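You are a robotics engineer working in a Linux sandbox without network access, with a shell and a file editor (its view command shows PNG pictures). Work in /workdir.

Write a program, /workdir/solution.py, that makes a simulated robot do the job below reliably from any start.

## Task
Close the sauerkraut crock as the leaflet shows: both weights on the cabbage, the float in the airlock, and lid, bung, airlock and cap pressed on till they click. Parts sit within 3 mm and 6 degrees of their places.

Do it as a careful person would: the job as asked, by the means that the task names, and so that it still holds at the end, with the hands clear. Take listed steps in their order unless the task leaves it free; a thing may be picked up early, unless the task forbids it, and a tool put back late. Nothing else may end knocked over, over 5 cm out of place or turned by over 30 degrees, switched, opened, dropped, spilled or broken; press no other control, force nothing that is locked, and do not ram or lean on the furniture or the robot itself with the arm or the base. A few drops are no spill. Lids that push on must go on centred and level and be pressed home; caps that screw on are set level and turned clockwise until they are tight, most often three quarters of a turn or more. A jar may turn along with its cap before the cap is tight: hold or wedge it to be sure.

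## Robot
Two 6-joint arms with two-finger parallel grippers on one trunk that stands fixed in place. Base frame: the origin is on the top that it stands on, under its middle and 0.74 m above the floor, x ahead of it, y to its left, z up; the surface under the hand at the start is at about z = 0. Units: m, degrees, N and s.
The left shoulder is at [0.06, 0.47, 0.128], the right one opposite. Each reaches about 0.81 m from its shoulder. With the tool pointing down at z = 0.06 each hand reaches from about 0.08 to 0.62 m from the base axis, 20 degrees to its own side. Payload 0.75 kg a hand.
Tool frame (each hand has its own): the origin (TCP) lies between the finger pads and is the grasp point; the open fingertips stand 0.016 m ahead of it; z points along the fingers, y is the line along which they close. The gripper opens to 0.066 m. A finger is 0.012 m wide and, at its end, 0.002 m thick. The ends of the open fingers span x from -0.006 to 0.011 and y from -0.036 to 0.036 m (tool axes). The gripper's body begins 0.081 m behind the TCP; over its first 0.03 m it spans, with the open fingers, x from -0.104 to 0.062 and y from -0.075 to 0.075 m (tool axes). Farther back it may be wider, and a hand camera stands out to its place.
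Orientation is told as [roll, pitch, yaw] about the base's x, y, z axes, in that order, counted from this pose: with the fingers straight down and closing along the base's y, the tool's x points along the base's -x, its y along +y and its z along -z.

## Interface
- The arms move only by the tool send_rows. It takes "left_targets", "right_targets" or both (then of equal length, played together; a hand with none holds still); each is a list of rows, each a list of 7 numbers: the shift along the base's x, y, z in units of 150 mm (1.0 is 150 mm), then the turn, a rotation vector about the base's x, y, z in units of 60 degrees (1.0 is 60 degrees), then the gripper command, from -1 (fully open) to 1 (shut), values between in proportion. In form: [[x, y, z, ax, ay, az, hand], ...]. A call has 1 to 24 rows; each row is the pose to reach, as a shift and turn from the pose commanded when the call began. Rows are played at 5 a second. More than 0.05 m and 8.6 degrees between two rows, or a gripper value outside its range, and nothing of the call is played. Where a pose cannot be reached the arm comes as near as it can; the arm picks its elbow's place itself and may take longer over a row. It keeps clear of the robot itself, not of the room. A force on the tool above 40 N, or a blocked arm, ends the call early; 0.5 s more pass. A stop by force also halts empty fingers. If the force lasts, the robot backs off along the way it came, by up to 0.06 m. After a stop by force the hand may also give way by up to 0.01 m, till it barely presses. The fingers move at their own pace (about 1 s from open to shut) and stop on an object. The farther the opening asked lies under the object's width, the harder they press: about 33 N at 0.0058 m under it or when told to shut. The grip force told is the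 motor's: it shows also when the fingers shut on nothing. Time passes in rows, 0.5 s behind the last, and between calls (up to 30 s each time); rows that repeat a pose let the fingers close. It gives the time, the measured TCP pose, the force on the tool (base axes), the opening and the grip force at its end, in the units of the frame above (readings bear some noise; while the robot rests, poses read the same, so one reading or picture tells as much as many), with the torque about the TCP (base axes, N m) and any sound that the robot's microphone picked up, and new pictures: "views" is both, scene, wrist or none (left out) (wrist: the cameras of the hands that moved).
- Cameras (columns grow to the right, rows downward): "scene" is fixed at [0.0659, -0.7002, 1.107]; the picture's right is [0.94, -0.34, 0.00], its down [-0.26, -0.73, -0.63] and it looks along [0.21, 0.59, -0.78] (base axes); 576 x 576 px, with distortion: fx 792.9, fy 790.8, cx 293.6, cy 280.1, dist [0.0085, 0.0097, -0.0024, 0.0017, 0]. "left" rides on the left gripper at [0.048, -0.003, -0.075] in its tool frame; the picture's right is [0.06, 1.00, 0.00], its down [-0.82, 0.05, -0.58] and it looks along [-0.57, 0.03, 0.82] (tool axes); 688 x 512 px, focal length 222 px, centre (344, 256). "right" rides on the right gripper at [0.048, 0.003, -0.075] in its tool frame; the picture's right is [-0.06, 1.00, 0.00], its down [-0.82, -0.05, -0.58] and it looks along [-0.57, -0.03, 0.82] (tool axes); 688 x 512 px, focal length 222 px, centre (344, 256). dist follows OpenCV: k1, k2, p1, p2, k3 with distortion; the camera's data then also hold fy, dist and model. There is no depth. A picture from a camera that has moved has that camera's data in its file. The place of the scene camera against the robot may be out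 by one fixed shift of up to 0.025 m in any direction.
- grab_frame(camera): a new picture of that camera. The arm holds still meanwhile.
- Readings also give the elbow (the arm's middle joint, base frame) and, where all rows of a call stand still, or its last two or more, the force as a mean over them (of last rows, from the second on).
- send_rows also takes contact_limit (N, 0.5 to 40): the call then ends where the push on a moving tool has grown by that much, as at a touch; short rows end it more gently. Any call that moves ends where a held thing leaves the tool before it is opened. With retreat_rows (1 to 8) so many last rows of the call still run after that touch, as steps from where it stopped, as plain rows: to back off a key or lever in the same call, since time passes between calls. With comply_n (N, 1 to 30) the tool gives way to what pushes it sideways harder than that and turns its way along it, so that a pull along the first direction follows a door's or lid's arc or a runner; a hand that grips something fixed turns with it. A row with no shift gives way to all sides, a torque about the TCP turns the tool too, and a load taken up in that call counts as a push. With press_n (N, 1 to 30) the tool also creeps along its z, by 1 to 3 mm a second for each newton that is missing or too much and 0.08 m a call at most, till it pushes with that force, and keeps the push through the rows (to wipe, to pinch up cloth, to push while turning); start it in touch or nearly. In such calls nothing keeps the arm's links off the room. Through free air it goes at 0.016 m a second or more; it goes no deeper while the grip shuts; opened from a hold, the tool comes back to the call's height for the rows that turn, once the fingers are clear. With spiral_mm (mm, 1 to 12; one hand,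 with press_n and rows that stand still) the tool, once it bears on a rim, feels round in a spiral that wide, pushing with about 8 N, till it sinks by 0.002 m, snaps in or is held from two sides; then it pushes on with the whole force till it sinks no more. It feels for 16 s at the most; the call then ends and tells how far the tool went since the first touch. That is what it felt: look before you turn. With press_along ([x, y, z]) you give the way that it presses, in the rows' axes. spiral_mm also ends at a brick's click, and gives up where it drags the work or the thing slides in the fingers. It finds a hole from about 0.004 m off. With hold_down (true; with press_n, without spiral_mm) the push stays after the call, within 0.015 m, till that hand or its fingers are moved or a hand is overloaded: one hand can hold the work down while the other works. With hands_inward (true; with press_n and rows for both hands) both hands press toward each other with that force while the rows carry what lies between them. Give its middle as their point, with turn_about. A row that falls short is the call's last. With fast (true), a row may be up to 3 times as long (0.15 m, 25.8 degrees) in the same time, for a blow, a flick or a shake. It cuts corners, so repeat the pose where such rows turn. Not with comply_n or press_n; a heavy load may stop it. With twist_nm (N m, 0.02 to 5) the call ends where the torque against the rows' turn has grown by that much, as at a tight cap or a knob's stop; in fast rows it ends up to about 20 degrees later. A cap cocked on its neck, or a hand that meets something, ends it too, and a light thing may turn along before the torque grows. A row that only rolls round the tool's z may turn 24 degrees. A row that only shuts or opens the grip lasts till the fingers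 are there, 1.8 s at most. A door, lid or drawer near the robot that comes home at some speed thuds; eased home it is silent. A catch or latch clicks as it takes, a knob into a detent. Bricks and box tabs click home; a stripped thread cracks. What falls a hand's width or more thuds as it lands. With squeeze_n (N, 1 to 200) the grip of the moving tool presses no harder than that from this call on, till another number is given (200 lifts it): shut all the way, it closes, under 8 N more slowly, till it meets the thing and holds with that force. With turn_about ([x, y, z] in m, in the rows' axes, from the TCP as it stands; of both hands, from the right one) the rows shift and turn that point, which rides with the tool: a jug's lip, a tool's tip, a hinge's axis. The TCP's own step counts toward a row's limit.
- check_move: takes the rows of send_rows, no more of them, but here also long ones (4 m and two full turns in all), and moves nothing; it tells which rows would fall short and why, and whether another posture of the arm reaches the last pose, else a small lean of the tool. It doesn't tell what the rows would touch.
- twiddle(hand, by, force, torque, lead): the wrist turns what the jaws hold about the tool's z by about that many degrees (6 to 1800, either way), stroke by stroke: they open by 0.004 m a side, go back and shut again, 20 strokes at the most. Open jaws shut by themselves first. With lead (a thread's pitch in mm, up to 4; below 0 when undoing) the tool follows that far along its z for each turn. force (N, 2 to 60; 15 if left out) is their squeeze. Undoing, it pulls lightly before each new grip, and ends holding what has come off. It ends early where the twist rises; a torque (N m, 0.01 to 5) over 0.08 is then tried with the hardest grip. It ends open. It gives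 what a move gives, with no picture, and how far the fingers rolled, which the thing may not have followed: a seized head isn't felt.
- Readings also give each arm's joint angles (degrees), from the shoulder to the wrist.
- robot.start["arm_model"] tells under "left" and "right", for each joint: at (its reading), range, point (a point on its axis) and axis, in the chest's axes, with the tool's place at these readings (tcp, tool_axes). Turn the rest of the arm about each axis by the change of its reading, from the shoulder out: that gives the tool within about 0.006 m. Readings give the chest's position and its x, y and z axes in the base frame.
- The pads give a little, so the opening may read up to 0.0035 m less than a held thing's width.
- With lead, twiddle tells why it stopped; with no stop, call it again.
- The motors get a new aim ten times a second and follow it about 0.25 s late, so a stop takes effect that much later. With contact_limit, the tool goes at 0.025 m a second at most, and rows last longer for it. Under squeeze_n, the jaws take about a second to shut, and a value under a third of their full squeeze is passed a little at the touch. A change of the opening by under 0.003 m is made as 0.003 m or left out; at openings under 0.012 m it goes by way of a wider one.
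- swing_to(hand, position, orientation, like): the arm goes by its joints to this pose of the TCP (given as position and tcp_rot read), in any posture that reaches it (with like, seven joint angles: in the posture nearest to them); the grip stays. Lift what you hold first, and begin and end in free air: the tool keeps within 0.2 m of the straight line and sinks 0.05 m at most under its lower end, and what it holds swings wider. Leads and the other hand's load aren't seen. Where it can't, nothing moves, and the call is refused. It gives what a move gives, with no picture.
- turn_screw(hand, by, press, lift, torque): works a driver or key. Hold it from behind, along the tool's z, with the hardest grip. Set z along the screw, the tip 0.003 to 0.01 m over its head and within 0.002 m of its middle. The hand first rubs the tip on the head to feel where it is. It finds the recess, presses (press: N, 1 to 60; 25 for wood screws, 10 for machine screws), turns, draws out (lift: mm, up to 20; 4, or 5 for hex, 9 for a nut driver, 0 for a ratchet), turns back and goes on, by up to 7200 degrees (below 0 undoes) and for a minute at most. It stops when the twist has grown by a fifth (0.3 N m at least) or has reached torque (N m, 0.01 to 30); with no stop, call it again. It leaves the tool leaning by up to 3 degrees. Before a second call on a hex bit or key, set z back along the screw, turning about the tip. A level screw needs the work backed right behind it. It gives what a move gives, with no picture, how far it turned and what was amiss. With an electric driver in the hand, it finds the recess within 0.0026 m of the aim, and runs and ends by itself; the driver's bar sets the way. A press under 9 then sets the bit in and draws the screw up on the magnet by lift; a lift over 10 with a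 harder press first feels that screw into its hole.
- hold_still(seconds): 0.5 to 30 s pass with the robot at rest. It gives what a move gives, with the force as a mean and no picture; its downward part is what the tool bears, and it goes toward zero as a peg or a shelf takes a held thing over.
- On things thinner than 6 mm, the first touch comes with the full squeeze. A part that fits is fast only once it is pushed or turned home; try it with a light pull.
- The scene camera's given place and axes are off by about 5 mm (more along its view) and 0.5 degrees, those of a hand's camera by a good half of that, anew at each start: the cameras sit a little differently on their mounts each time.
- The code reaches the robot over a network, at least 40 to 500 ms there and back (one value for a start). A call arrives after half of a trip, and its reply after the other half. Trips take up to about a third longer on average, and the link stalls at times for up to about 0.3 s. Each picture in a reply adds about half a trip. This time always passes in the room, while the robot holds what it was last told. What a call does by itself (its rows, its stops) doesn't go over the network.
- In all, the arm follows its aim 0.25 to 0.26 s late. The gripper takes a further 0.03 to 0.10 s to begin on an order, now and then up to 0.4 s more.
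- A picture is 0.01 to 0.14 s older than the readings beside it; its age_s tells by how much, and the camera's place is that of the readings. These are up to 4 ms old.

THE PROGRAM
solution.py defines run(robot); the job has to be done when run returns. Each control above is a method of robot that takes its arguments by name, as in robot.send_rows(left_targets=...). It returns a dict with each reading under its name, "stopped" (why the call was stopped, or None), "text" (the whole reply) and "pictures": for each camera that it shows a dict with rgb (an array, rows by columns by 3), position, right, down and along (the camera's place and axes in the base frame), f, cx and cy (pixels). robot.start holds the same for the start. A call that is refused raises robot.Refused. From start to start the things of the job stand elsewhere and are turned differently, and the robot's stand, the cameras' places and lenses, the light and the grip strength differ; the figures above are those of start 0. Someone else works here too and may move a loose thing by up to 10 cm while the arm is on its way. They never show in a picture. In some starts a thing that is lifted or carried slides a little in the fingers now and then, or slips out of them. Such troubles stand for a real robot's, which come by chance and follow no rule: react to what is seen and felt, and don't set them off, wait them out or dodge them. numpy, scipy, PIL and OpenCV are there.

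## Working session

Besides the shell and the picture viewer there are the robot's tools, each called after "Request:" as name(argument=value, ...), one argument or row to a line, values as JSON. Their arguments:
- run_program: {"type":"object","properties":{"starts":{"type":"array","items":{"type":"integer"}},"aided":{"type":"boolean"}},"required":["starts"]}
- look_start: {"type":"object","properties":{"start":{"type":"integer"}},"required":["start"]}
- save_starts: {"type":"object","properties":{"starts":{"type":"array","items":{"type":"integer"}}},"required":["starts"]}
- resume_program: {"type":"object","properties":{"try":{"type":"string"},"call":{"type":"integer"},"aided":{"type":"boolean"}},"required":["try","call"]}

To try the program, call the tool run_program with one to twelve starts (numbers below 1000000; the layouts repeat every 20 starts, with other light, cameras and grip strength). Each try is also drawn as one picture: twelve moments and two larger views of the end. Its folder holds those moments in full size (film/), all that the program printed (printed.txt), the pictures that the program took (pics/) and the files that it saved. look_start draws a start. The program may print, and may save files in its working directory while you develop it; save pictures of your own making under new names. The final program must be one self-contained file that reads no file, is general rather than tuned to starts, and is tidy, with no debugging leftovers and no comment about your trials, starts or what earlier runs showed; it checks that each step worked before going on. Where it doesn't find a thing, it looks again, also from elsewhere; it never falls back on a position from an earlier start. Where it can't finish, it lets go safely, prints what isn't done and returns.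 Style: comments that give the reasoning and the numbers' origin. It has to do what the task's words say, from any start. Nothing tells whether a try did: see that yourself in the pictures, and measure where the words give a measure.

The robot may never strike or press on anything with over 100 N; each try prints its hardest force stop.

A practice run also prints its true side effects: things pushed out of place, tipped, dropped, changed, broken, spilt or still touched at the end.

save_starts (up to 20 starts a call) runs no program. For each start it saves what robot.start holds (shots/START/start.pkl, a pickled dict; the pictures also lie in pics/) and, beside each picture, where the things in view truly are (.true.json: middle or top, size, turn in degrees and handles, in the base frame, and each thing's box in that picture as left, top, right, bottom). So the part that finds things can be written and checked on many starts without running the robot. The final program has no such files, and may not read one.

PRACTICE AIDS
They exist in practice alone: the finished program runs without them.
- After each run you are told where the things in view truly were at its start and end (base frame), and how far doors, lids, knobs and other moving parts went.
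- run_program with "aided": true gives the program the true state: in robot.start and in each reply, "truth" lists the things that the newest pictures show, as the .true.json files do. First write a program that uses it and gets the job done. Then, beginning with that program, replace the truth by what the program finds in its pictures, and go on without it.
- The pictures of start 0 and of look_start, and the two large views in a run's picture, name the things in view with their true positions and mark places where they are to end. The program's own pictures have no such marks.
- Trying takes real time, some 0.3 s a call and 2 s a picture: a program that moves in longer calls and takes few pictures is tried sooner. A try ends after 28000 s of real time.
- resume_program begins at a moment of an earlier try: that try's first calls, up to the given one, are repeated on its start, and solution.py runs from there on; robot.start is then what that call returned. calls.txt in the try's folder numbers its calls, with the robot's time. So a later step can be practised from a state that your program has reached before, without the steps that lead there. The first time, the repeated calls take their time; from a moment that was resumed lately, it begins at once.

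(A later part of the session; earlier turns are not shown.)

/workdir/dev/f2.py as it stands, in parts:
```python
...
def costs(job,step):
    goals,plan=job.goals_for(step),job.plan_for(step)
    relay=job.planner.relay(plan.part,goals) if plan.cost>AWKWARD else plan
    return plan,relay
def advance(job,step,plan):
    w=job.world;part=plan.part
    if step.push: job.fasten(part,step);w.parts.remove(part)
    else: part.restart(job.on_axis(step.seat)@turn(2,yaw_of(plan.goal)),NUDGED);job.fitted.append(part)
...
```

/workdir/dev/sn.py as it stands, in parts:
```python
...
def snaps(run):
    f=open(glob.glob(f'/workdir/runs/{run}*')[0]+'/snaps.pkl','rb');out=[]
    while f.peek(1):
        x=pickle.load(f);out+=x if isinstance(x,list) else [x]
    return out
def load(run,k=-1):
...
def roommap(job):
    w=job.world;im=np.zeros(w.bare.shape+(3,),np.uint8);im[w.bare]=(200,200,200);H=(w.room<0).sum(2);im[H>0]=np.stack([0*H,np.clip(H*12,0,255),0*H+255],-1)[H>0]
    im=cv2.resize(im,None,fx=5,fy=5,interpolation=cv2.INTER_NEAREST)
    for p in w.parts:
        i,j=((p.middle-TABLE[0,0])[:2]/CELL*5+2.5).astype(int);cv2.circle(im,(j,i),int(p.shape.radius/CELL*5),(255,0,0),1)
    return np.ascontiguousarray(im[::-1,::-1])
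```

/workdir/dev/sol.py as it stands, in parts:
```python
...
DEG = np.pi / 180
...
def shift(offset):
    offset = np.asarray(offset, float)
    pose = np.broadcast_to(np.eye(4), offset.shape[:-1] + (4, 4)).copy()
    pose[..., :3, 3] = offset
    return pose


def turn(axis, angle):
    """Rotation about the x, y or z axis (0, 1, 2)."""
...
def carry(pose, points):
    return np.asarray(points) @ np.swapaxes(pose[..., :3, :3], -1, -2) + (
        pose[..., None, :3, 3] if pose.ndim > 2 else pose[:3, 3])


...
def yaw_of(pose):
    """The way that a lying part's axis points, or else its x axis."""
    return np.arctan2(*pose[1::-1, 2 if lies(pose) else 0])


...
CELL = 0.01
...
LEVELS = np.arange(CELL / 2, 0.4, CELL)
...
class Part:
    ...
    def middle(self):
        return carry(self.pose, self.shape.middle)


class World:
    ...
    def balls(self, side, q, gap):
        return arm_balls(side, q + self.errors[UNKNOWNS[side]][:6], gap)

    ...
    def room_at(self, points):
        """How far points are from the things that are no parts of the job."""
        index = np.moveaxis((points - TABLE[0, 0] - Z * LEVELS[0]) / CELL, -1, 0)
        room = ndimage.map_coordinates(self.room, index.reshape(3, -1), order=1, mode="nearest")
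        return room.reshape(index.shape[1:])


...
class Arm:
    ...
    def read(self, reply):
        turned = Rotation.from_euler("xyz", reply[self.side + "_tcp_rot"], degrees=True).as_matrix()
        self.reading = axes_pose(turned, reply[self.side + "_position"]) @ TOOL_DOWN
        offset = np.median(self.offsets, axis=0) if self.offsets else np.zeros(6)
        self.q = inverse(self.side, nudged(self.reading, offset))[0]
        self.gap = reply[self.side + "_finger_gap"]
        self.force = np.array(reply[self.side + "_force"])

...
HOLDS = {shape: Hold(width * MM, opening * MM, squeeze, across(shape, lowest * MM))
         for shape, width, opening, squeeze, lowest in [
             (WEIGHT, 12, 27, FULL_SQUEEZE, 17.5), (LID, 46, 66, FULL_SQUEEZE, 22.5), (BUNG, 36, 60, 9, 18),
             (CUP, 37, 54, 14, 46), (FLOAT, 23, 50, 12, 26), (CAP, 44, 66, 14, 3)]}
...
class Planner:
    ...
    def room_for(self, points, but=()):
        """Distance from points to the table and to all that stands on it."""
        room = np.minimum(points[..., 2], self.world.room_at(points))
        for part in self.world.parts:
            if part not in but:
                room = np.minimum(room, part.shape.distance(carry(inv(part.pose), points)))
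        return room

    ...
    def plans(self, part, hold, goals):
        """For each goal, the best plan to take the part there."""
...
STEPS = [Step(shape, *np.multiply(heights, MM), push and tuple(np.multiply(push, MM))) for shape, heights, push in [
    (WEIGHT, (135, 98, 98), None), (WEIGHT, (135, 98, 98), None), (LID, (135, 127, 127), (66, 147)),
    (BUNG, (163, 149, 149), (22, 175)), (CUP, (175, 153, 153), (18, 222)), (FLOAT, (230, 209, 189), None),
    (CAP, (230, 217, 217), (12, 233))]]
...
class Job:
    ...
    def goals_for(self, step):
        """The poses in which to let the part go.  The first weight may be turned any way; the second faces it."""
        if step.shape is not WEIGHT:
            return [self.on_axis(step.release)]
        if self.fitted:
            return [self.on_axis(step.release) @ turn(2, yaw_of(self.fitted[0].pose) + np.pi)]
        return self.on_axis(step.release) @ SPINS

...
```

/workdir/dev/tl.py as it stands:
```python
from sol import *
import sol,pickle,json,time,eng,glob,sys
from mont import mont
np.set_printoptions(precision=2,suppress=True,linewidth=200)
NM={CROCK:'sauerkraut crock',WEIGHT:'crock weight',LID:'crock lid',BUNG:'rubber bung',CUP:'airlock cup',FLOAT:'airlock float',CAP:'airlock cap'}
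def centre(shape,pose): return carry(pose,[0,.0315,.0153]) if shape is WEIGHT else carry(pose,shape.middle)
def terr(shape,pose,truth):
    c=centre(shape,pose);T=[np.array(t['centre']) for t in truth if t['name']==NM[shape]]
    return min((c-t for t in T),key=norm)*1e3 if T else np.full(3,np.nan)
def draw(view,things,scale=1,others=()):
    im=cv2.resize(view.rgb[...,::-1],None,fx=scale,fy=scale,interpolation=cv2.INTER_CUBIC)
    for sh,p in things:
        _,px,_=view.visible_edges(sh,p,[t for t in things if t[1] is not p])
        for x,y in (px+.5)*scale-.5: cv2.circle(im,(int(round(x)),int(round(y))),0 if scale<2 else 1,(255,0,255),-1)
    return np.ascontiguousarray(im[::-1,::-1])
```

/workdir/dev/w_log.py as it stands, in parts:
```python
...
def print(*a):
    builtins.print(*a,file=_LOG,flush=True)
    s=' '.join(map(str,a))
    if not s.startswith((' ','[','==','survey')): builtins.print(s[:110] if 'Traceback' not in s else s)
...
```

```bash
cd /workdir/dev; python u9.py 032_start414 364 378 right | cut -c1-200; python - <<'E'
import pickle
L=pickle.load(open('/workdir/runs/032_start414/log.pkl','rb'))
for i in (0,368,375):
    for t in L[i][2]['truth']:
        if t['name']=='leaflet': print(i,t)
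E
python ov.py 032_start414 366r,368r,375r,377r 2 1.0; cat sn.py; cat src/40_world.py
```

```text
364 send_rows 5 [0.0, 0.0, 0.0, 0.0, 0.0, 0.0, -1.0] [0.179, -0.0992, 0.2959] [0.7, -39.3, 67.2] [0.3, -1.7, 0.3] 0.0661 0.1 [] []
365 send_rows 20 [2.23, -0.17, -1.53, -0.33, 0.22, -0.5, -1.0] [0.5119, -0.1241, 0.0705] [-0.7, -16.4, 37.6] [1.3, 0.7, 2.3] 0.0661 0.0 [] []
366 grab_frame   None None None None None [] [('float', [0.181, -0.098, 0.207], 0), ('k lid', [0.182, -0.097, 0.145], 0), ('k cup', [0.182, -0.097, 0.192], 0)]
367 send_rows 4 [-0.01, 0.02, -0.13, 0.0, -0.0, 0.01, -1.0] [0.512, -0.1237, 0.0502] [-0.6, -16.0, 37.7] [-0.6, -0.2, 2.0] 0.0661 0.1 [] []
368 grab_frame   None None None None None [] [('float', [0.181, -0.098, 0.207], 0), ('k lid', [0.182, -0.097, 0.145], 0), ('k cup', [0.182, -0.097, 0.192], 0)]
369 send_rows 3 [-0.01, 0.02, -0.06, -0.0, -0.0, 0.01, -1.0] [0.5123, -0.1231, 0.0406] [-0.9, -16.2, 38.0] [2.3, 0.8, 2.4] 0.0661 0.1 [] []
370 send_rows 3 [-0.0, 0.0, -0.06, 0.0, 0.0, 0.0, -1.0] [0.5135, -0.1222, 0.0355] [-0.9, -16.7, 38.0] [0.8, -0.7, 4.8] 0.0661 0.0 [] []
371 send_rows 3 [-0.01, -0.0, -0.06, -0.0, 0.0, 0.0, -1.0] [0.5116, -0.1233, 0.0263] [-0.9, -16.3, 38.0] [-1.0, -2.4, 3.6] 0.0661 0.1 [] []
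372 send_rows 3 [0.0, 0.0, -0.03, 0.0, 0.0, 0.0, -1.0] [0.5119, -0.1232, 0.0225] [-0.9, -16.4, 38.1] [-0.2, -1.3, 4.2] 0.0661 0.1 [] []
373 send_rows 3 [-0.0, 0.0, -0.01, 0.0, 0.0, -0.0, -1.0] [0.5119, -0.1229, 0.0199] [-0.9, -16.3, 38.1] [-0.1, -1.2, 5.2] 0.0661 0.1 [] []
374 send_rows 5 [0.0, 0.0, 0.0, 0.0, 0.0, 0.0, 1.0] [0.512, -0.1225, 0.0197] [-0.8, -16.4, 38.0] [1.0, 0.4, 6.4] 0.0423 11.8 [] []
375 grab_frame   None None None None None [] [('float', [0.181, -0.098, 0.207], 0), ('k lid', [0.182, -0.097, 0.145], 0), ('k cup', [0.182, -0.097, 0.192], 0)]
376 send_rows 11 [0.04, 0.03, 0.49, 0.03, -0.05, 0.0, 1.0] [0.5133, -0.1218, 0.0691] [-1.2, -16.7, 38.2] [0.2, 0.2, -3.7] 0.0423 11.7 [] []
377 grab_frame   None None None None None [] [('float', [0.181, -0.098, 0.207], 0), ('k lid', [0.182, -0.097, 0.145], 0), ('k cup', [0.182, -0.097, 0.192], 0)]
0 {'name': 'leaflet', 'centre': [0.57, 0.139, 0.133], 'size': [0.42, 0.193, 0.265], 'yaw': -89.0, 'tilt': 0, 'foot_top_z': [0.0, 0.265]}
368 {'name': 'leaflet', 'centre': [0.57, 0.139, 0.133], 'size': [0.42, 0.193, 0.265], 'yaw': -89.0, 'tilt': 0, 'foot_top_z': [0.0, 0.265]}
375 {'name': 'leaflet', 'centre': [0.574, 0.144, 0.133], 'size': [0.42, 0.193, 0.265], 'yaw': -88.0, 'tilt': 0, 'foot_top_z': [0.0, 0.265]}
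from tl import *
import io
class Stub:
    class Refused(Exception): pass
def snaps(run):
    f=open(glob.glob(f'/workdir/runs/{run}*')[0]+'/snaps.pkl','rb');out=[]
    while f.peek(1):
        x=pickle.load(f);out+=x if isinstance(x,list) else [x]
    return out
def load(run,k=-1):
    call,b=snaps(run)[k]
    class U(pickle.Unpickler):
        def persistent_load(s,n): return None if n=='robot' else getattr(sol,n)
    d=U(io.BytesIO(b)).load();job=Job.__new__(Job);w=job.world=World();vars(w).update(d['world'])
    def part(v): p=Part.__new__(Part);vars(p).update(v);return p
    w.parts=[part(v) for v in w.parts];job.arms=[]
    for a in d['arms']:
        arm=Arm.__new__(Arm);vars(arm).update(a);arm.world=w;arm.load=arm.load and part(arm.load);job.arms.append(arm)
    job.planner=Planner(w,job.arms);job.planner.shunned=d['shunned'];job.crock=w.parts[d['crock']]
    job.fitted=[w.parts[i] if i is not None else Part(CAP,np.eye(4),FOUND) for i in d['fitted']]
    for st in STEPS[:len(job.fitted)]:
        if st.push: job.crock.shape=job.crock.shape.topped(st.shape,st.seat)
    job.call=call;return job
def roommap(job):
    w=job.world;im=np.zeros(w.bare.shape+(3,),np.uint8);im[w.bare]=(200,200,200);H=(w.room<0).sum(2);im[H>0]=np.stack([0*H,np.clip(H*12,0,255),0*H+255],-1)[H>0]
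    im=cv2.resize(im,None,fx=5,fy=5,interpolation=cv2.INTER_NEAREST)
    for p in w.parts:
        i,j=((p.middle-TABLE[0,0])[:2]/CELL*5+2.5).astype(int);cv2.circle(im,(j,i),int(p.shape.radius/CELL*5),(255,0,0),1)
    return np.ascontiguousarray(im[::-1,::-1])


# ---------------------------------------------------------------------------
# What is known of the room.  The readings are off by degrees, mostly through
# fixed zero errors of the joints, so these errors and the parts' places are
# solved for together, from all sightings at once.
# ---------------------------------------------------------------------------
# Spreads of an arm's unknowns: six joint zeros, the camera's seat, the shoulder's place.
ARM_SPREAD = np.r_[np.array([0.6, 0.6, 0.6, 3, 3, 3]) * DEG, [1.5 * MM] * 3, [0.4 * DEG] * 3, [2 * MM] * 3]
UNKNOWNS = {"left": np.arange(15), "right": np.arange(15, 30)}
# What that model leaves unexplained in a sighting.
SIGHTING_FLOOR = np.diag(np.repeat([0.3 * MM, 0.1 * DEG], 3) ** 2)
# Pixels by which blur moves a whole outline in or out, so that the part seems nearer or farther.
BLUR = 0.3
# How far a part may be from where it was found or put: (shifts, turns) along the base's axes.
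FOUND = ((0.03, 0.03, 0.3 * MM), (0.2 * DEG, 0.2 * DEG, 20 * DEG))
NUDGED = ((4 * MM, 4 * MM, 0.3 * MM), (0.2 * DEG, 0.2 * DEG, 5 * DEG))
ASKEW = ((4 * MM, 4 * MM, 6 * MM), (6 * DEG, 6 * DEG, 6 * DEG))
# Share of a model's edge points that have to lie on edges of the picture.
GOOD_SUPPORT = 0.6
CELL = 0.01
TABLE = np.moveaxis(np.mgrid[-0.1:0.9:CELL, -0.75:0.75:CELL, 0:1], 0, -1)[:, :, 0]
# The arms' stands reach this far to the sides; beyond them there may be a wall.
SIDE_ROOM = 0.585
LEVELS = np.arange(CELL / 2, 0.4, CELL)
# How much the table's shades vary with its grain and the light.
SHADE_SPREAD = np.array([0.03, 0.05, 0.4])


def convincing(result):
    return result is not None and result.seen > 12 and result.support > GOOD_SUPPORT


class Part:
    """A thing of the job, with the sightings of it since it last moved."""

    def __init__(self, shape, pose, spread):
        self.shape = shape
        self.restart(pose, spread)

    def restart(self, pose, spread):
        self.pose = self.anchor = pose
        self.level = spread is not ASKEW  # whether it is known to lie flat
        self.prior = belief(pose, shift(self.middle), *spread)
        self.sightings = []

    @property
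    def middle(self):
        return carry(self.pose, self.shape.middle)


class World:
    def __init__(self):
        self.parts = []
        self.past = []  # earlier places of parts, whose sightings still calibrate the arms
        self.errors = np.zeros(30)
        self.covariance = np.diag(np.tile(ARM_SPREAD, 2) ** 2)
        self.seat = dict(CAMERA_MOUNT)  # each camera against its own fingers
        self.seat_support = dict.fromkeys(SIDES, 0.0)
        self.tints = {side: [] for side in SIDES}
        self.cell_shades = {}  # for each view that went into the map
        self.bare = np.zeros(TABLE.shape[:2], bool)
        self.room = np.ones(self.bare.shape + LEVELS.shape)
        self.walls = -SIDE_ROOM, SIDE_ROOM

    def flange(self, side, q):
        errors = self.errors[UNKNOWNS[side]]
        return shift(errors[12:]) @ forward(side, q + errors[:6])

    def camera(self, side, q):
        return self.flange(side, q) @ from_twist(self.errors[UNKNOWNS[side]][6:12]) @ self.seat[side]

    def tool(self, side, q):
        """Where the fingers' frame truly is at these readings."""
        return self.camera(side, q) @ inv(self.seat[side])

    def joints(self, side, tool):
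        """The readings at which the fingers' frame is at these poses, and the arm's span there."""
        errors = self.errors[UNKNOWNS[side]]
        q, span = inverse(side, shift(-errors[12:]) @ tool @ inv(from_twist(errors[6:12])), FULL_REACH - 0.02)
        return q - errors[:6], span

    def balls(self, side, q, gap):
        return arm_balls(side, q + self.errors[UNKNOWNS[side]][:6], gap)

    def levers(self, side, q, pose):
        """How each of the arm's unknowns moves what it sees at this pose, in that pose's axes."""
        point, flange = pose[..., :3, 3], self.flange(side, q)
        axes = flange[..., :3, :3]
        swung = np.cross(axes, (point - flange[..., :3, 3])[..., None], axis=-2)
        joints = jacobian(side, q + self.errors[UNKNOWNS[side]][:6], point)
        shifts = np.concatenate([joints[..., :3, :], axes, swung, np.eye(3) + 0 * axes], -1)
        turns = np.concatenate([joints[..., 3:, :], 0 * axes, axes, 0 * axes], -1)
        back = np.swapaxes(pose[..., :3, :3], -1, -2)
        return np.concatenate([back @ shifts, back @ turns], -2)

    def solve(self):
        """Least squares over all sightings, with less and less weight on those that disagree."""
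        parts = self.parts + self.past
        own = 30 + np.arange(6 * len(parts)).reshape(-1, 6)
        for tolerance in (1e5, 1e3, 100, 25, 25):
            normal = np.zeros((30 + own.size,) * 2)
            gradient = np.r_[self.errors / np.tile(ARM_SPREAD, 2) ** 2, np.zeros(own.size)]
            normal[:30, :30] = np.diag(np.tile(ARM_SPREAD, 2) ** -2)
            for part, index in zip(parts, own):
                normal[np.ix_(index, index)] = part.prior
                gradient[index] = part.prior @ to_twist(inv(part.anchor) @ part.pose)
            for side in SIDES:
                records = [(index, part.pose, *sighting[1:]) for part, index in zip(parts, own)
                           for sighting in part.sightings if sighting[0] == side]
                if not records:
                    continue
                index, pose, q, seen, weight = map(np.array, zip(*records))
                miss = to_twist(inv(pose) @ self.camera(side, q) @ seen)
                weight = weight / (1 + np.einsum("ni,nij,nj->n", miss, weight, miss) / tolerance)[:, None, None]
                rows = np.zeros((len(miss), 6, len(gradient)))
                rows[:, :, UNKNOWNS[side]] = self.levers(side, q, pose)
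                rows[np.arange(len(miss))[:, None], np.arange(6), index] = -1
                weighted = (weight @ rows).reshape(-1, len(gradient))
                normal += rows.reshape(weighted.shape).T @ weighted
                gradient += weighted.T @ miss.ravel()
            self.covariance = inv(normal)
            step = -self.covariance @ gradient
            self.errors += step[:30]
            for part, index in zip(parts, own):
                part.pose = part.pose @ from_twist(step[index])

    def doubt(self, side, q, part):
        """Covariance of where the part should appear to this camera, in the part's axes."""
        index = np.r_[UNKNOWNS[side], 30 + 6 * self.parts.index(part) + np.arange(6)]
        rows = np.c_[self.levers(side, q, part.pose), -np.eye(6)]
        return rows @ self.covariance[np.ix_(index, index)] @ rows.T

    def add(self, part):
        self.parts.append(part)
        self.solve()
        return part

    def remove(self, part):
        """The part is in a hand now, or gone."""
        if len(part.sightings) > 1:
            self.past.append(copy.copy(part))
        self.parts.remove(part)
        self.solve()

    def move(self, part, pose, spread):
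        self.remove(part)
        part.restart(pose, spread)
        self.add(part)

    def record(self, view, part, result):
        seen = inv(view.pose) @ result.unbiased
        ray = part.shape.middle - inv(seen)[:3, 3]
        farther = np.r_[ray * BLUR * norm(ray) / (view.focal * part.shape.radius), 0, 0, 0]
        floor = SIGHTING_FLOOR + np.outer(farther, farther)
        weight = np.linalg.solve(np.eye(6) + result.information @ floor, result.information)
        part.sightings.append((view.side, view.q, seen, weight))

    def aim(self, view):
        view.pose, view.tool = self.camera(view.side, view.q), self.tool(view.side, view.q)
        if self.tints[view.side]:
            view.tint = np.median(self.tints[view.side], axis=0)

    def find_fingers(self, view):
        """Seat the camera against the open fingers; it may be off by up to 9 mm, most along its view."""
        self.aim(view)
        guesses = view.pose @ inv(CAMERA_MOUNT[view.side]) @ shift(
            np.array(list(itertools.product((-4, 0, 4), (-4, 0, 4), (-7, -2, 2, 7)))) * MM)
        results = [fit(view, Fingers(view.gap), guess, belief(guess, guess, 4 * MM, 0.3 * DEG), None, slide=8)
                   for guess in guesses]
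        best = max(filter(None, results), key=lambda result: result.support, default=None)
        if best and best.support > max(0.8, self.seat_support[view.side]):
            self.seat[view.side], self.seat_support[view.side] = inv(best.pose) @ view.pose, best.support
        self.aim(view)

    def learn_tint(self, view):
        """The table's colour: the commonest one in the space that the arms work in."""
        pixels, depth = view.project(TABLE[20:65, 25:125].reshape(-1, 3))
        pixels = pixels[(depth > 0) & ~view.sample(view.masked, pixels, True)]
        shades = view.shades()[0][tuple(np.rint(pixels).astype(int).T[::-1])]
        if len(shades) > 300:
            tint = np.median(shades, axis=0)
            for _ in range(4):
                tint = np.average(shades, 0, np.exp(-norm((shades - tint) / SHADE_SPREAD, axis=1) ** 2) + 1e-9)
            self.tints[view.side].append(tint)

    def things(self, view, but=None):
        """All that may hide a part in this view, as (shape, pose)."""
        return [(part.shape, part.pose) for part in self.parts if part is not but] + view.carried

    def track(self, view, part, spread=None):
        """Fit a part where it is believed to be, or within a further spread of that; None if it isn't there."""
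        doubt = self.doubt(view.side, view.q, part) + 6 * SIGHTING_FLOOR
        if spread:
            doubt += inv(belief(part.pose, shift(part.middle), *spread))
        slide = 2.5 * np.sqrt(np.linalg.eigvalsh(doubt[:3, :3])[-1]) * view.focal / norm(part.middle - view.pose[:3, 3])
        others = self.things(view, but=part)
        near = fit(view, part.shape, part.pose, inv(doubt), others, 3)
        far = fit(view, part.shape, part.pose, inv(doubt), others, min(slide, 25)) if slide > 5 else None
        # A shadow's border can pass for an edge, so a fit farther off has to be clearly better.
        if convincing(far) and not (convincing(near) and near.support > far.support - 0.05):
            return far
        return near if convincing(near) else None

    def update(self, view, parts):
        """Record those of the parts that show where they are believed to be, and return their fits."""
        results = {part: self.track(view, part) for part in parts}
        for part, result in results.items():
            if result:
                self.record(view, part, result)
        self.solve()
        self.aim(view)
        return results

    def check_stem(self, views, part):
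        """But for its stem a lying airlock looks the same either way round.  Returns whether it had to be turned."""
        turned = end_for_end(part.pose, BARREL)
        wrong = sum(stem_evidence(view, turned) - stem_evidence(view, part.pose) for view in views) > 3
        if wrong:
            part.restart(turned, NUDGED)
            self.solve()
        return wrong

    def discover(self, views, shape, rests, askew=False):
        """Places where these views show such a part, other than the known ones; the best attested first.

        Each is a list of (merit, view, Fit), again the best first."""
        finds = []
        for view in views:
            self.aim(view)
            tilt = np.sqrt(np.trace(self.covariance[np.ix_(*[UNKNOWNS[view.side][3:5]] * 2)]))
            slack = (0.012, 12 * DEG) if askew else (2 * MM + 0.2 * tilt, 0.5 * DEG + tilt)
            results = detect(view, shape, rests, self.things(view), slack)
            finds += [(merit, view, result) for merit, result in results]
        places = []
        for find in sorted(finds, key=lambda each: -each[0]):
            middle = carry(find[2].pose, shape.middle)
            if self.room_at(middle * [1, 1, 0]) < -shape.radius - CELL:
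                continue  # a picture on the leaflet, say
            if middle[2] > CABBAGE and any(norm((part.middle - middle)[:2]) > CROCK.radius
                                           for part in self.parts if part.shape.name == CROCK.name):
                continue  # only the crock could hold it up so high
            if any(part.shape.distance(carry(inv(part.pose), middle)) < -3 * MM
                   or (part.shape is shape and norm(part.middle - middle) < 0.025) for part in self.parts):
                continue
            for place in places:
                if norm(carry(place[0][2].pose, shape.middle) - middle) < 0.02 + 0.4 * shape.radius:
                    place.append(find)
                    break
            else:
                places.append([find])
        # A merit of 2 is a perfect match; look-alikes get about 1.3.
        return sorted(places, key=lambda place: -sum(max(merit - 1.3, 0.01) ** 2 for merit, _, _ in place))

    def map_table(self, views):
        """Work out the room over the table, from how often each of its cells shows the table's colour."""
        for view in views:
            self.aim(view)
            pixels = view.project(TABLE)[0]
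            self.cell_shades[view] = view.sample(cv2.blur(view.shades()[0], (3, 3)), pixels, 0) - view.tint
        # The parts are left out of the earlier pictures too: one that is found late mustn't stay an obstacle.
        for view, shades in self.cell_shades.items():
            pixels, depth = view.project(TABLE)
            covered = view.masked.copy()
            for shape, pose in self.things(view):
                covered |= view.silhouette(shape.pieces, pose)
            covered = cv2.dilate(covered.astype(np.uint8), np.ones((9, 9))) > 0
            shades[(depth < 0.05) | view.sample(covered, pixels, True)] = np.nan
        shades = np.ma.masked_invalid(list(self.cell_shades.values()))
        low, high = np.array(COLOURS["table"]).T
        share = ((shades > low) & (shades < high)).all(-1).mean(0).filled(np.nan)
        # Clear glass makes the table behind it a little greener and darker.
        red, green, light = np.moveaxis(np.ma.median(shades, axis=0).filled(0), -1, 0)
        glass = ndimage.binary_opening((green - red > 0.045) & (light < -0.2), np.ones((3, 3)))
        self.bare = (share > 0.3) & ~glass
        self.find_walls(shades)
        taken = ndimage.binary_opening((share <= 0.3) | glass, np.ones((2, 2)))
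        patches = ndimage.label(taken)[0]
        # A tall thing hides much table behind it, so a small patch is a low thing (3 cm).
        # A large one rises from there as steeply as the leaflet, and a jar is 17 cm high.
        large = taken & (np.bincount(patches.ravel())[patches] > 100)
        large = ndimage.minimum_filter(ndimage.maximum_filter(large, 5), 5)
        heights = np.maximum(0.03 * (taken | large) + 2 * CELL * ndimage.distance_transform_edt(large), 0.17 * glass)
        solid = LEVELS < heights[..., None]
        if solid.any():
            outside, inside = (ndimage.distance_transform_edt(each) - 0.5 for each in (~solid, solid))
            self.room = np.where(solid, -inside, outside) * CELL

    def find_walls(self, shades):
        """A wall may have the table's colour, so one is assumed at each of the table's side edges.

        Such an edge shows as a step in the shades that all views agree on, all along the table."""
        steps = np.ma.median((shades[:, 30:65, 2:] - shades[:, 30:65, :-2]) / SHADE_SPREAD, axis=(0, 1))
        steps, places = norm(steps.filled(0), axis=1), TABLE[0, 1:-1, 1]
        edges = [out * places[np.argmax(steps * (out * places > SIDE_ROOM - 0.03))] for out in (-1, 1)]
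        self.walls = np.maximum(edges, SIDE_ROOM) * [-1, 1]

    def room_at(self, points):
        """How far points are from the things that are no parts of the job."""
        index = np.moveaxis((points - TABLE[0, 0] - Z * LEVELS[0]) / CELL, -1, 0)
        room = ndimage.map_coordinates(self.room, index.reshape(3, -1), order=1, mode="nearest")
        return room.reshape(index.shape[1:])
```

View /workdir/tmp/m.png

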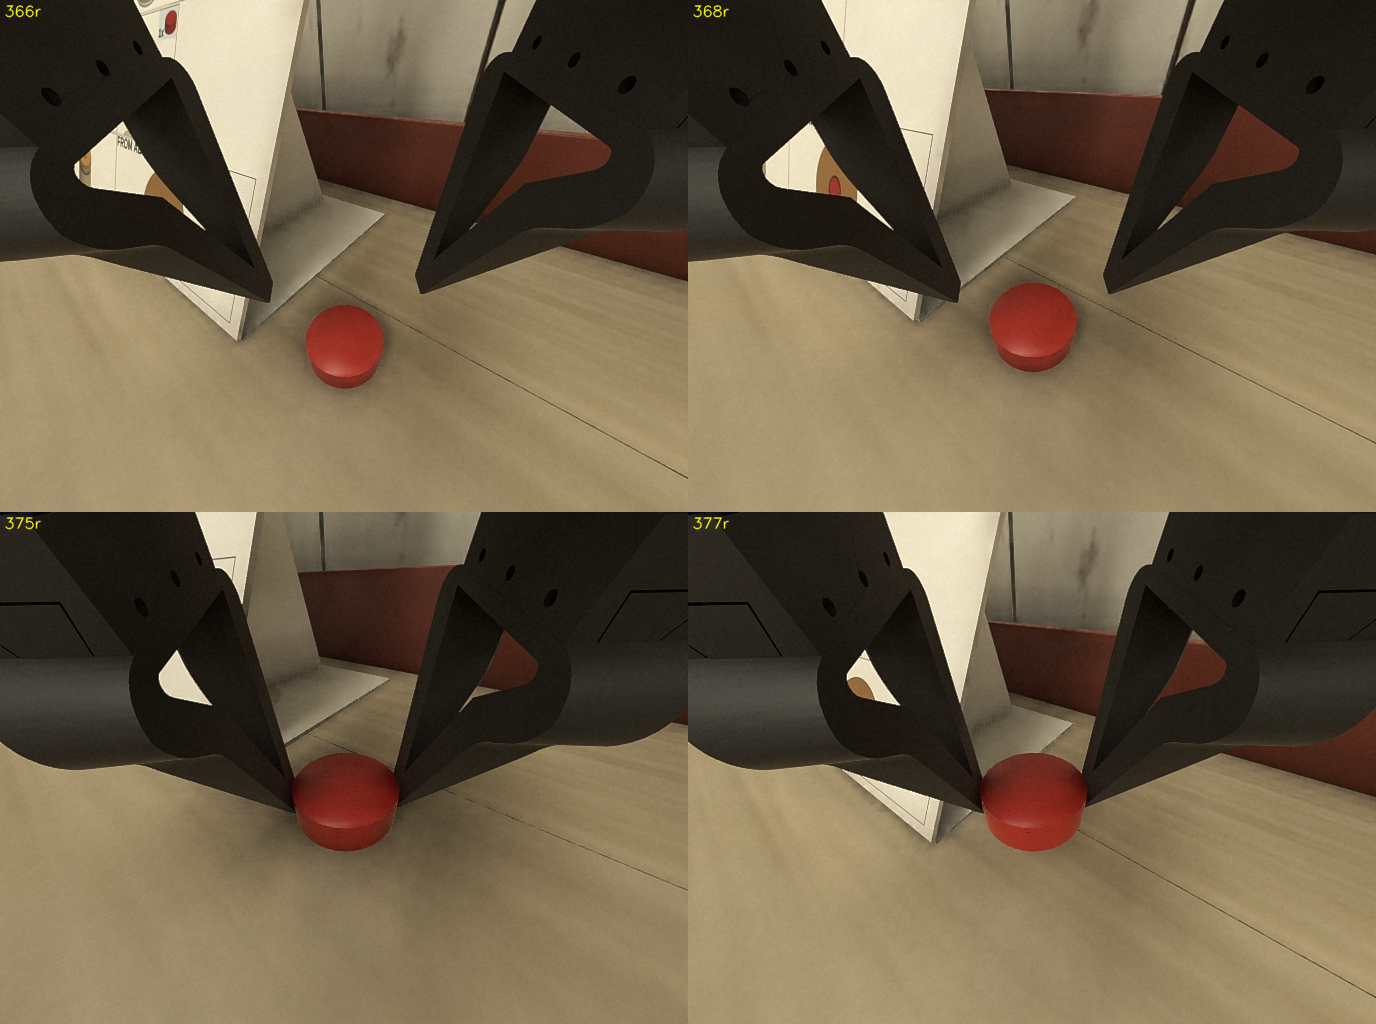

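```bash
cd /workdir/dev; cat > x2.py <<'E'
from sn import *
S=snaps('032_start414');print([c for c,b in S])
job=load('032_start414',-1);print(job.call)
cv2.imwrite('/workdir/tmp/rm.png',roommap(job))
L=pickle.load(open('/workdir/runs/032_start414/log.pkl','rb'))
arm=job.arms[1];arm.read(L[373][2])
c,r=job.world.balls('right',arm.q,0.066)
room=job.world.room_at(c)-r
for i in np.argsort(room)[:8]: print(i,np.round(c[i]*1e3),r[i],round(room[i]*1e3))
for i in np.argsort(-(c[:,1]+r))[:10]: print(i,np.round(c[i]*1e3),r[i],round(room[i]*1e3))
E
python x2.py
```

```text
[32, 44, 65, 65, 77, 99, 99, 112, 139, 151, 178, 200, 207, 249, 282, 298, 327, 340, 363, 363, 376]
376
16 [480. -89.  57.] 0.011 21
14 [484. -92.  36.] 0.008 23
12 [487. -95.  19.] 0.005 27
2 [490. -97.   7.] 0.0025 30
18 [477. -87.  83.] 0.015 31
13 [ 480. -101.   17.] 0.005 35
3 [ 485. -101.    6.] 0.0025 36
15 [ 473. -101.   32.] 0.008 36
33 [541. -86. 161.] 0.025 45
24 [462. -85. 118.] 0.021 48
18 [477. -87.  83.] 0.015 31
32 [551. -98. 161.] 0.025 56
16 [480. -89.  57.] 0.011 21
29 [ 439. -103.  110.] 0.021 67
14 [484. -92.  36.] 0.008 23
23 [ 481. -108.  118.] 0.021 55
12 [487. -95.  19.] 0.005 27
17 [ 463. -103.   51.] 0.011 40
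```

```bash
cd /workdir/dev; python - <<'E'
import json,glob
seen={}
for k in range(20):
    for f in glob.glob(f'/workdir/shots/{k}/pics/*.true.json')+glob.glob(f'/workdir/shots/{200+k}/pics/*.true.json'):
        d=json.load(open(f)); T=d if isinstance(d,list) else d.get('things',d.get('truth',[]))
        for t in T:
            if t['name']=='leaflet': seen[k]=(t['centre'],t['size'],t['yaw'])
for k in sorted(seen): print(k,seen[k])
E
cat f2.py; tail -40 w_log.py
```

```text
0 ([0.69, 0.278, 0.133], [0.42, 0.193, 0.265], -84.0)
1 ([0.667, 0.36, 0.133], [0.42, 0.193, 0.265], -88.0)
2 ([0.633, 0.245, 0.133], [0.42, 0.193, 0.265], -88.0)
3 ([0.633, 0.354, 0.133], [0.42, 0.193, 0.265], -85.0)
4 ([0.635, 0.276, 0.133], [0.42, 0.193, 0.265], -91.0)
5 ([0.585, 0.292, 0.133], [0.42, 0.193, 0.265], -84.0)
6 ([0.591, 0.225, 0.133], [0.42, 0.193, 0.265], -93.0)
7 ([0.565, 0.197, 0.133], [0.42, 0.193, 0.265], -86.0)
8 ([0.661, 0.323, 0.133], [0.42, 0.193, 0.265], -92.0)
10 ([0.615, 0.376, 0.133], [0.42, 0.193, 0.265], -91.0)
11 ([0.684, 0.322, 0.133], [0.42, 0.193, 0.265], -89.0)
12 ([0.602, 0.244, 0.133], [0.42, 0.193, 0.265], -100.0)
13 ([0.531, 0.193, 0.133], [0.42, 0.193, 0.265], -88.0)
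14 ([0.57, 0.139, 0.133], [0.42, 0.193, 0.265], -89.0)
15 ([0.633, 0.208, 0.133], [0.42, 0.193, 0.265], -88.0)
16 ([0.677, 0.177, 0.133], [0.42, 0.193, 0.265], -89.0)
17 ([0.528, 0.406, 0.133], [0.42, 0.193, 0.265], -85.0)
18 ([0.68, 0.353, 0.133], [0.42, 0.193, 0.265], -85.0)
19 ([0.684, 0.18, 0.133], [0.42, 0.193, 0.265], -91.0)
from sn import *
def costs(job,step):
    goals,plan=job.goals_for(step),job.plan_for(step)
    relay=job.planner.relay(plan.part,goals) if plan.cost>AWKWARD else plan
    return plan,relay
def advance(job,step,plan):
    w=job.world;part=plan.part
    if step.push: job.fasten(part,step);w.parts.remove(part)
    else: part.restart(job.on_axis(step.seat)@turn(2,yaw_of(plan.goal)),NUDGED);job.fitted.append(part)
rng=np.random.default_rng(int(sys.argv[1]));N=int(sys.argv[2])
for k in range(int(sys.argv[1])%2,20,2):
    job=load(f'S{k:02d}');w=job.world;w.walls=pickle.load(open('/workdir/tmp/walls.pkl','rb'))[k];w.solve=lambda:None;s=f'{k}:';bad=[]
    for step in STEPS:
        plan,relay=costs(job,step);s+=f' {step.shape.name} {plan.cost:.1f}'+(f'/{relay.cost:.1f}' if relay is not plan else '')
        part=plan.part;p0=part.pose;n=0
        while n<N:
            a=rng.uniform(0,7);d=rng.uniform(.05,.1);pose=shift(part.middle*[1,1,0]+d*np.array([np.cos(a),np.sin(a),0]))@turn(2,rng.uniform(-.5,.5))@shift(-part.middle*[1,1,0])@p0
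            pts=carry(pose,np.vstack(part.shape.pieces));pts[:,2]=np.maximum(pts[:,2],.02)
            if job.planner.room_for(pts,[part]).min()<.015 or pts[:,1].max()>w.walls[1]-.015 or pts[:,1].min()<w.walls[0]+.015 or pts[:,0].min()<.03: continue
            n+=1;part.pose=pose;others=[p for p in job.loose(WEIGHT) if p is not part]
            pl=min(job.planner.plans(part,HOLDS[part.shape],job.goals_for(step)[::3]),key=lambda p:p.cost);c=pl.cost
            if not np.isfinite(c): c=job.planner.relay(part,job.goals_for(step)[::3]).cost
            if not np.isfinite(c): bad.append((step.shape.name,*np.round(part.middle[:2]*1e3).astype(int).tolist(),round(yaw_of(pose)/DEG)))
            part.pose=p0
        advance(job,step,plan)
    print(s,'\n     bad',bad,flush=True)
_search=Job.search
def search(self,*a,**k):
    n=len(self.robot.log);p=_search(self,*a,**k);print(f'   found [{n}..{len(self.robot.log)-1}]',p.shape.name,'level' if p.level else 'askew',np.round(p.middle*1e3),self.robot.err(p.shape,p.pose));return p
Job.search=search
_push=Job.push_home
def push_home(self,part,step):
    print('== push',part.shape.name);builtins.print('push',part.shape.name);_push(self,part,step)
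Job.push_home=push_home
_aside=Job.set_aside
def set_aside(self,arm,places):
    print('== aside',arm.load.shape.name);builtins.print('aside',arm.load.shape.name);_aside(self,arm,places)
Job.set_aside=set_aside
_insert=Job.insert
def insert(self,arm,step,goal):
    t=goal@inv(arm.in_hand);print('== insert',step.shape.name,'at',round(goal[2,3]*1e3,1),'q',np.round(self.world.joints(arm.side,t)[0]/DEG),'lean',round(lean_of(t@TOOL_DOWN)/DEG));_insert(self,arm,step,goal)
Job.insert=insert
SNAPS=open('snaps.pkl','wb')
def snapshot(job):
    import io
    names={id(v):k for k,v in globals().items() if isinstance(v,(Turned,HalfDisc)) or k in('FOUND','NUDGED','ASKEW')};names[id(job.robot)]='robot'
    class P(pickle.Pickler):
        def persistent_id(s,o): return names.get(id(o))
    b=io.BytesIO()
    P(b).dump(dict(world=vars(job.world)|dict(parts=[vars(p) for p in job.world.parts],past=[],cell_shades={},room=job.world.room.astype(np.float32)),arms=[{k:(vars(v) if k=='load' and v else v) for k,v in vars(a).items() if k not in('world',)} for a in job.arms],
        crock=job.world.parts.index(job.crock) if job.crock in job.world.parts else None,fitted=[job.world.parts.index(p) if p in job.world.parts else None for p in job.fitted],shunned=job.planner.shunned))
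    return b.getvalue()
_attempt=Job.attempt
def attempt(self,step,tries):
    sh=self.crock.shape;self.crock.shape=CROCK
    try: pickle.dump((len(self.robot.log)-1,snapshot(self)),SNAPS);SNAPS.flush()
    except Exception as e: print('   snapshot',repr(e))
    self.crock.shape=sh;return _attempt(self,step,tries)
Job.attempt=attempt
_run=run
def run(robot):
    R=Rec(robot)
    try:
        _run(R);print('END MB',__import__('resource').getrusage(0).ru_maxrss//1024,'cpu',round(time.process_time()),'t',R.last['time_s'],'calls',len(R.log))
    except Exception: print(traceback.format_exc())
    finally: R.save()
```

View /workdir/tmp/rm.png

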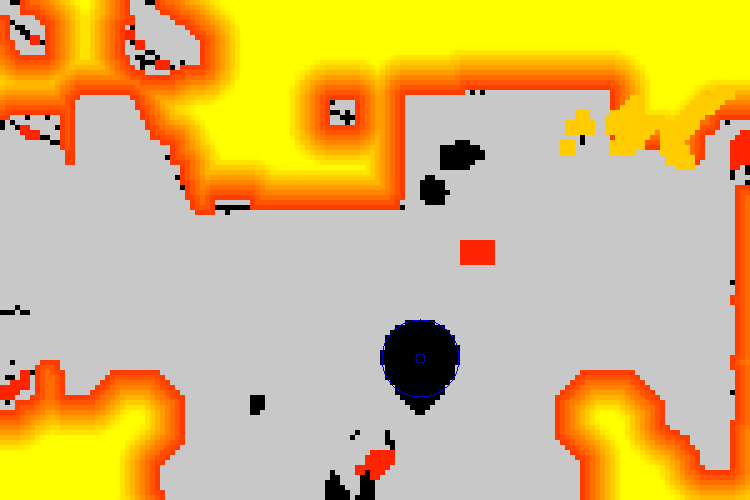

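```bash
cd /workdir/dev; cp -r src src_v8; cat > x3.py <<'E'
from sn import *
exec(open('f2.py').read().split('rng=')[0].split('\n',1)[1])
def remap(w,k):
    H=(w.room<0).sum(2)*CELL;large=H>0.035
    heights=np.maximum(H,large*(0.03+2*CELL*ndimage.distance_transform_edt(large,sampling=(1,k))))
    solid=LEVELS<heights[...,None]
    outside, inside = (ndimage.distance_transform_edt(each) - 0.5 for each in (~solid, solid))
    w.room = np.where(solid, -inside, outside) * CELL
if __name__=='__main__':
  par=int(sys.argv[1]);N=int(sys.argv[2])
  for k in range(par,20,2):
    for K in (0,8):
        rng=np.random.default_rng(k)
        job=load(f'S{k:02d}');w=job.world;w.walls=pickle.load(open('/workdir/tmp/walls.pkl','rb'))[k];w.solve=lambda:None;s=f'{k} K{K}:';bad=[]
        room0=w.room
        if K: remap(w,K)
        room1=w.room
        for step in STEPS:
            plan,relay=costs(job,step);s+=f' {step.shape.name} {plan.cost:.1f}'+(f'/{relay.cost:.1f}' if relay is not plan else '')
            part=plan.part;p0=part.pose;n=0
            while n<N:
                a=rng.uniform(0,7);d=rng.uniform(.05,.1);pose=shift(part.middle*[1,1,0]+d*np.array([np.cos(a),np.sin(a),0]))@turn(2,rng.uniform(-.5,.5))@shift(-part.middle*[1,1,0])@p0
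                pts=carry(pose,np.vstack(part.shape.pieces));pts[:,2]=np.maximum(pts[:,2],.02)
                w.room=room0;rr=job.planner.room_for(pts,[part]).min();w.room=room1
                if rr<.015 or pts[:,1].max()>w.walls[1]-.015 or pts[:,1].min()<w.walls[0]+.015 or pts[:,0].min()<.03: continue
                n+=1;part.pose=pose
                pl=min(job.planner.plans(part,HOLDS[part.shape],job.goals_for(step)[::3]),key=lambda p:p.cost);c=pl.cost
                if not np.isfinite(c): c=job.planner.relay(part,job.goals_for(step)[::3]).cost
                if not np.isfinite(c): bad.append((step.shape.name,*np.round(part.middle[:2]*1e3).astype(int).tolist(),round(yaw_of(pose)/DEG)))
                part.pose=p0
            advance(job,step,plan)
        print(s,'  bad',bad,flush=True)
E
export OMP_NUM_THREADS=1 OPENBLAS_NUM_THREADS=1; (timeout 560 python x3.py 0 6 > /workdir/tmp/a0.txt 2>&1 &  timeout 560 python x3.py 1 6 > /workdir/tmp/a1.txt 2>&1; wait); cat /workdir/tmp/a0.txt /workdir/tmp/a1.txt
```

```text
0 K0: weight 0.9 weight 1.0 lid 2.1 bung 1.5 airlock 3.8 float 2.0 cap 5.5   bad []
0 K8: weight 0.9 weight 1.0 lid 2.1 bung 1.5 airlock 3.8 float 2.0 cap 5.5   bad []
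2 K0: weight 0.8 weight 1.5 lid 0.6 bung 1.8 airlock 4.1 float 1.7 cap 4.5   bad [('airlock', 659, -25, -95), ('airlock', 661, -27, -102)]
2 K8: weight 0.8 weight 1.5 lid 0.6 bung 1.8 airlock 4.1 float 1.7 cap 4.5   bad [('airlock', 659, -25, -95), ('airlock', 661, -27, -102)]
4 K0: weight 1.0 weight 1.4 lid 1.0 bung 2.1 airlock 3.4 float 1.9 cap 5.6   bad []
4 K8: weight 1.0 weight 1.4 lid 1.0 bung 2.1 airlock 3.4 float 1.9 cap 5.6   bad []
6 K0: weight 2.2 weight 3.1 lid 0.7 bung 3.2 airlock 3.7 float 3.7 cap 3.4   bad []
6 K8: weight 2.2 weight 3.1 lid 0.7 bung 3.2 airlock 3.7 float 3.7 cap 3.4   bad []
8 K0: weight 0.7 weight 1.1 lid 4.5 bung 1.7 airlock inf/8.7 float 1.4 cap inf/8.5   bad [('airlock', 718, -48, 39), ('airlock', 719, -31, 51)]
8 K8: weight 0.7 weight 1.1 lid 4.5 bung 1.7 airlock inf/8.7 float 1.4 cap inf/8.5   bad [('airlock', 718, -48, 39), ('airlock', 719, -31, 51)]
10 K0: weight 0.7 weight 1.1 lid 1.2 bung 2.2 airlock 3.2 float 2.0 cap 5.3   bad []
10 K8: weight 0.7 weight 1.1 lid 1.2 bung 2.2 airlock 3.2 float 2.0 cap 5.3   bad []
12 K0: weight 1.2 weight 1.7 lid 0.6 bung 1.7 airlock 3.0 float 2.3 cap 2.7   bad []
12 K8: weight 1.2 weight 1.7 lid 0.6 bung 1.7 airlock 3.0 float 2.3 cap 2.7   bad []
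14 K0: weight 1.0 weight 1.9 lid 0.3 bung 2.0 airlock 3.7 float 2.9 cap 3.1   bad []
14 K8: weight 1.0 weight 1.9 lid 0.3 bung 2.0 airlock 3.7 float 2.9 cap 3.1   bad []
16 K0: weight 2.1 weight 2.5 lid 0.4 bung 2.9 airlock 13.6/4.0 float 2.6 cap 6.5   bad []
16 K8: weight 2.1 weight 2.5 lid 0.4 bung 2.9 airlock 13.6/4.0 float 2.6 cap 6.5   bad []
18 K0: weight 0.8 weight 1.1 lid 1.7 bung 2.1 airlock 11.3/8.0 float 2.0 cap 10.6/7.7   bad [('airlock', 654, 78, -139), ('airlock', 582, 93, -94), ('airlock', 638, 79, -121)]
18 K8: weight 0.8 weight 1.1 lid 1.7 bung 2.1 airlock 11.3/8.0 float 2.0 cap 10.6/7.7   bad [('airlock', 654, 78, -139), ('airlock', 582, 93, -94), ('airlock', 638, 79, -121)]
1 K0: weight 1.3 weight 1.8 lid 0.5 bung 2.1 airlock 12.6/4.1 float 2.1 cap 4.0   bad []
1 K8: weight 1.3 weight 1.8 lid 0.5 bung 2.2 airlock 12.6/4.1 float 2.1 cap 4.0   bad []
3 K0: weight 0.7 weight 0.8 lid 1.3 bung 1.7 airlock inf/7.7 float 1.5 cap 4.5   bad [('airlock', 686, 79, -46)]
3 K8: weight 0.7 weight 0.8 lid 1.3 bung 1.7 airlock inf/13.9 float 1.5 cap 4.5   bad [('airlock', 686, 79, -46)]
5 K0: weight 0.8 weight 1.3 lid 0.6 bung 2.1 airlock 3.5 float 2.2 cap 4.3   bad []
5 K8: weight 0.8 weight 1.3 lid 0.6 bung 2.1 airlock 3.5 float 2.2 cap 4.3   bad []
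7 K0: weight 0.9 weight 1.4 lid 0.5 bung 2.3 airlock 3.3 float 2.3 cap 3.4   bad []
7 K8: weight 0.9 weight 1.4 lid 0.5 bung 2.3 airlock 3.3 float 2.3 cap 3.4   bad []
9 K0: weight 0.9 weight 0.9 lid 1.7 bung 2.3 airlock inf/11.2 float 2.1 cap 5.8   bad []
9 K8: weight 0.9 weight 0.9 lid 1.7 bung 2.3 airlock inf/11.2 float 2.1 cap 5.8   bad []
11 K0: weight 1.3 weight 1.3 lid 0.6 bung 2.6 airlock 29.7/14.6 float 2.6 cap 3.7   bad [('airlock', 763, -109, -122), ('airlock', 732, -146, -119)]
11 K8: weight 1.3 weight 1.3 lid 0.6 bung 2.6 airlock 29.7/14.6 float 2.6 cap 3.7   bad [('airlock', 763, -109, -122), ('airlock', 732, -146, -119)]
13 K0: weight 1.4 weight 1.9 lid 0.3 bung 2.4 airlock 3.9 float 2.9 cap 3.8   bad []
13 K8: weight 1.4 weight 1.9 lid 0.3 bung 2.4 airlock 3.9 float 2.9 cap 3.8   bad []
15 K0: weight 1.0 weight 1.5 lid 1.5 bung 1.8 airlock 13.5/5.7 float 1.9 cap 3.6   bad []
15 K8: weight 1.0 weight 1.5 lid 1.5 bung 1.8 airlock 13.5/5.7 float 1.9 cap 3.6   bad []
17 K0: weight 2.8 weight 3.7 lid 2.2 bung 3.7 airlock 3.5 float 4.8 cap 6.9   bad []
17 K8: weight 2.8 weight 3.7 lid 2.2 bung 3.7 airlock 3.5 float 4.8 cap 6.9   bad []
19 K0: weight 2.7 weight 3.3 lid 0.5 bung 3.9 airlock 11.9/6.9 float 6.2 cap 2.9   bad []
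19 K8: weight 2.7 weight 3.3 lid 0.5 bung 3.9 airlock 11.9/6.9 float 6.2 cap 2.9   bad []
```

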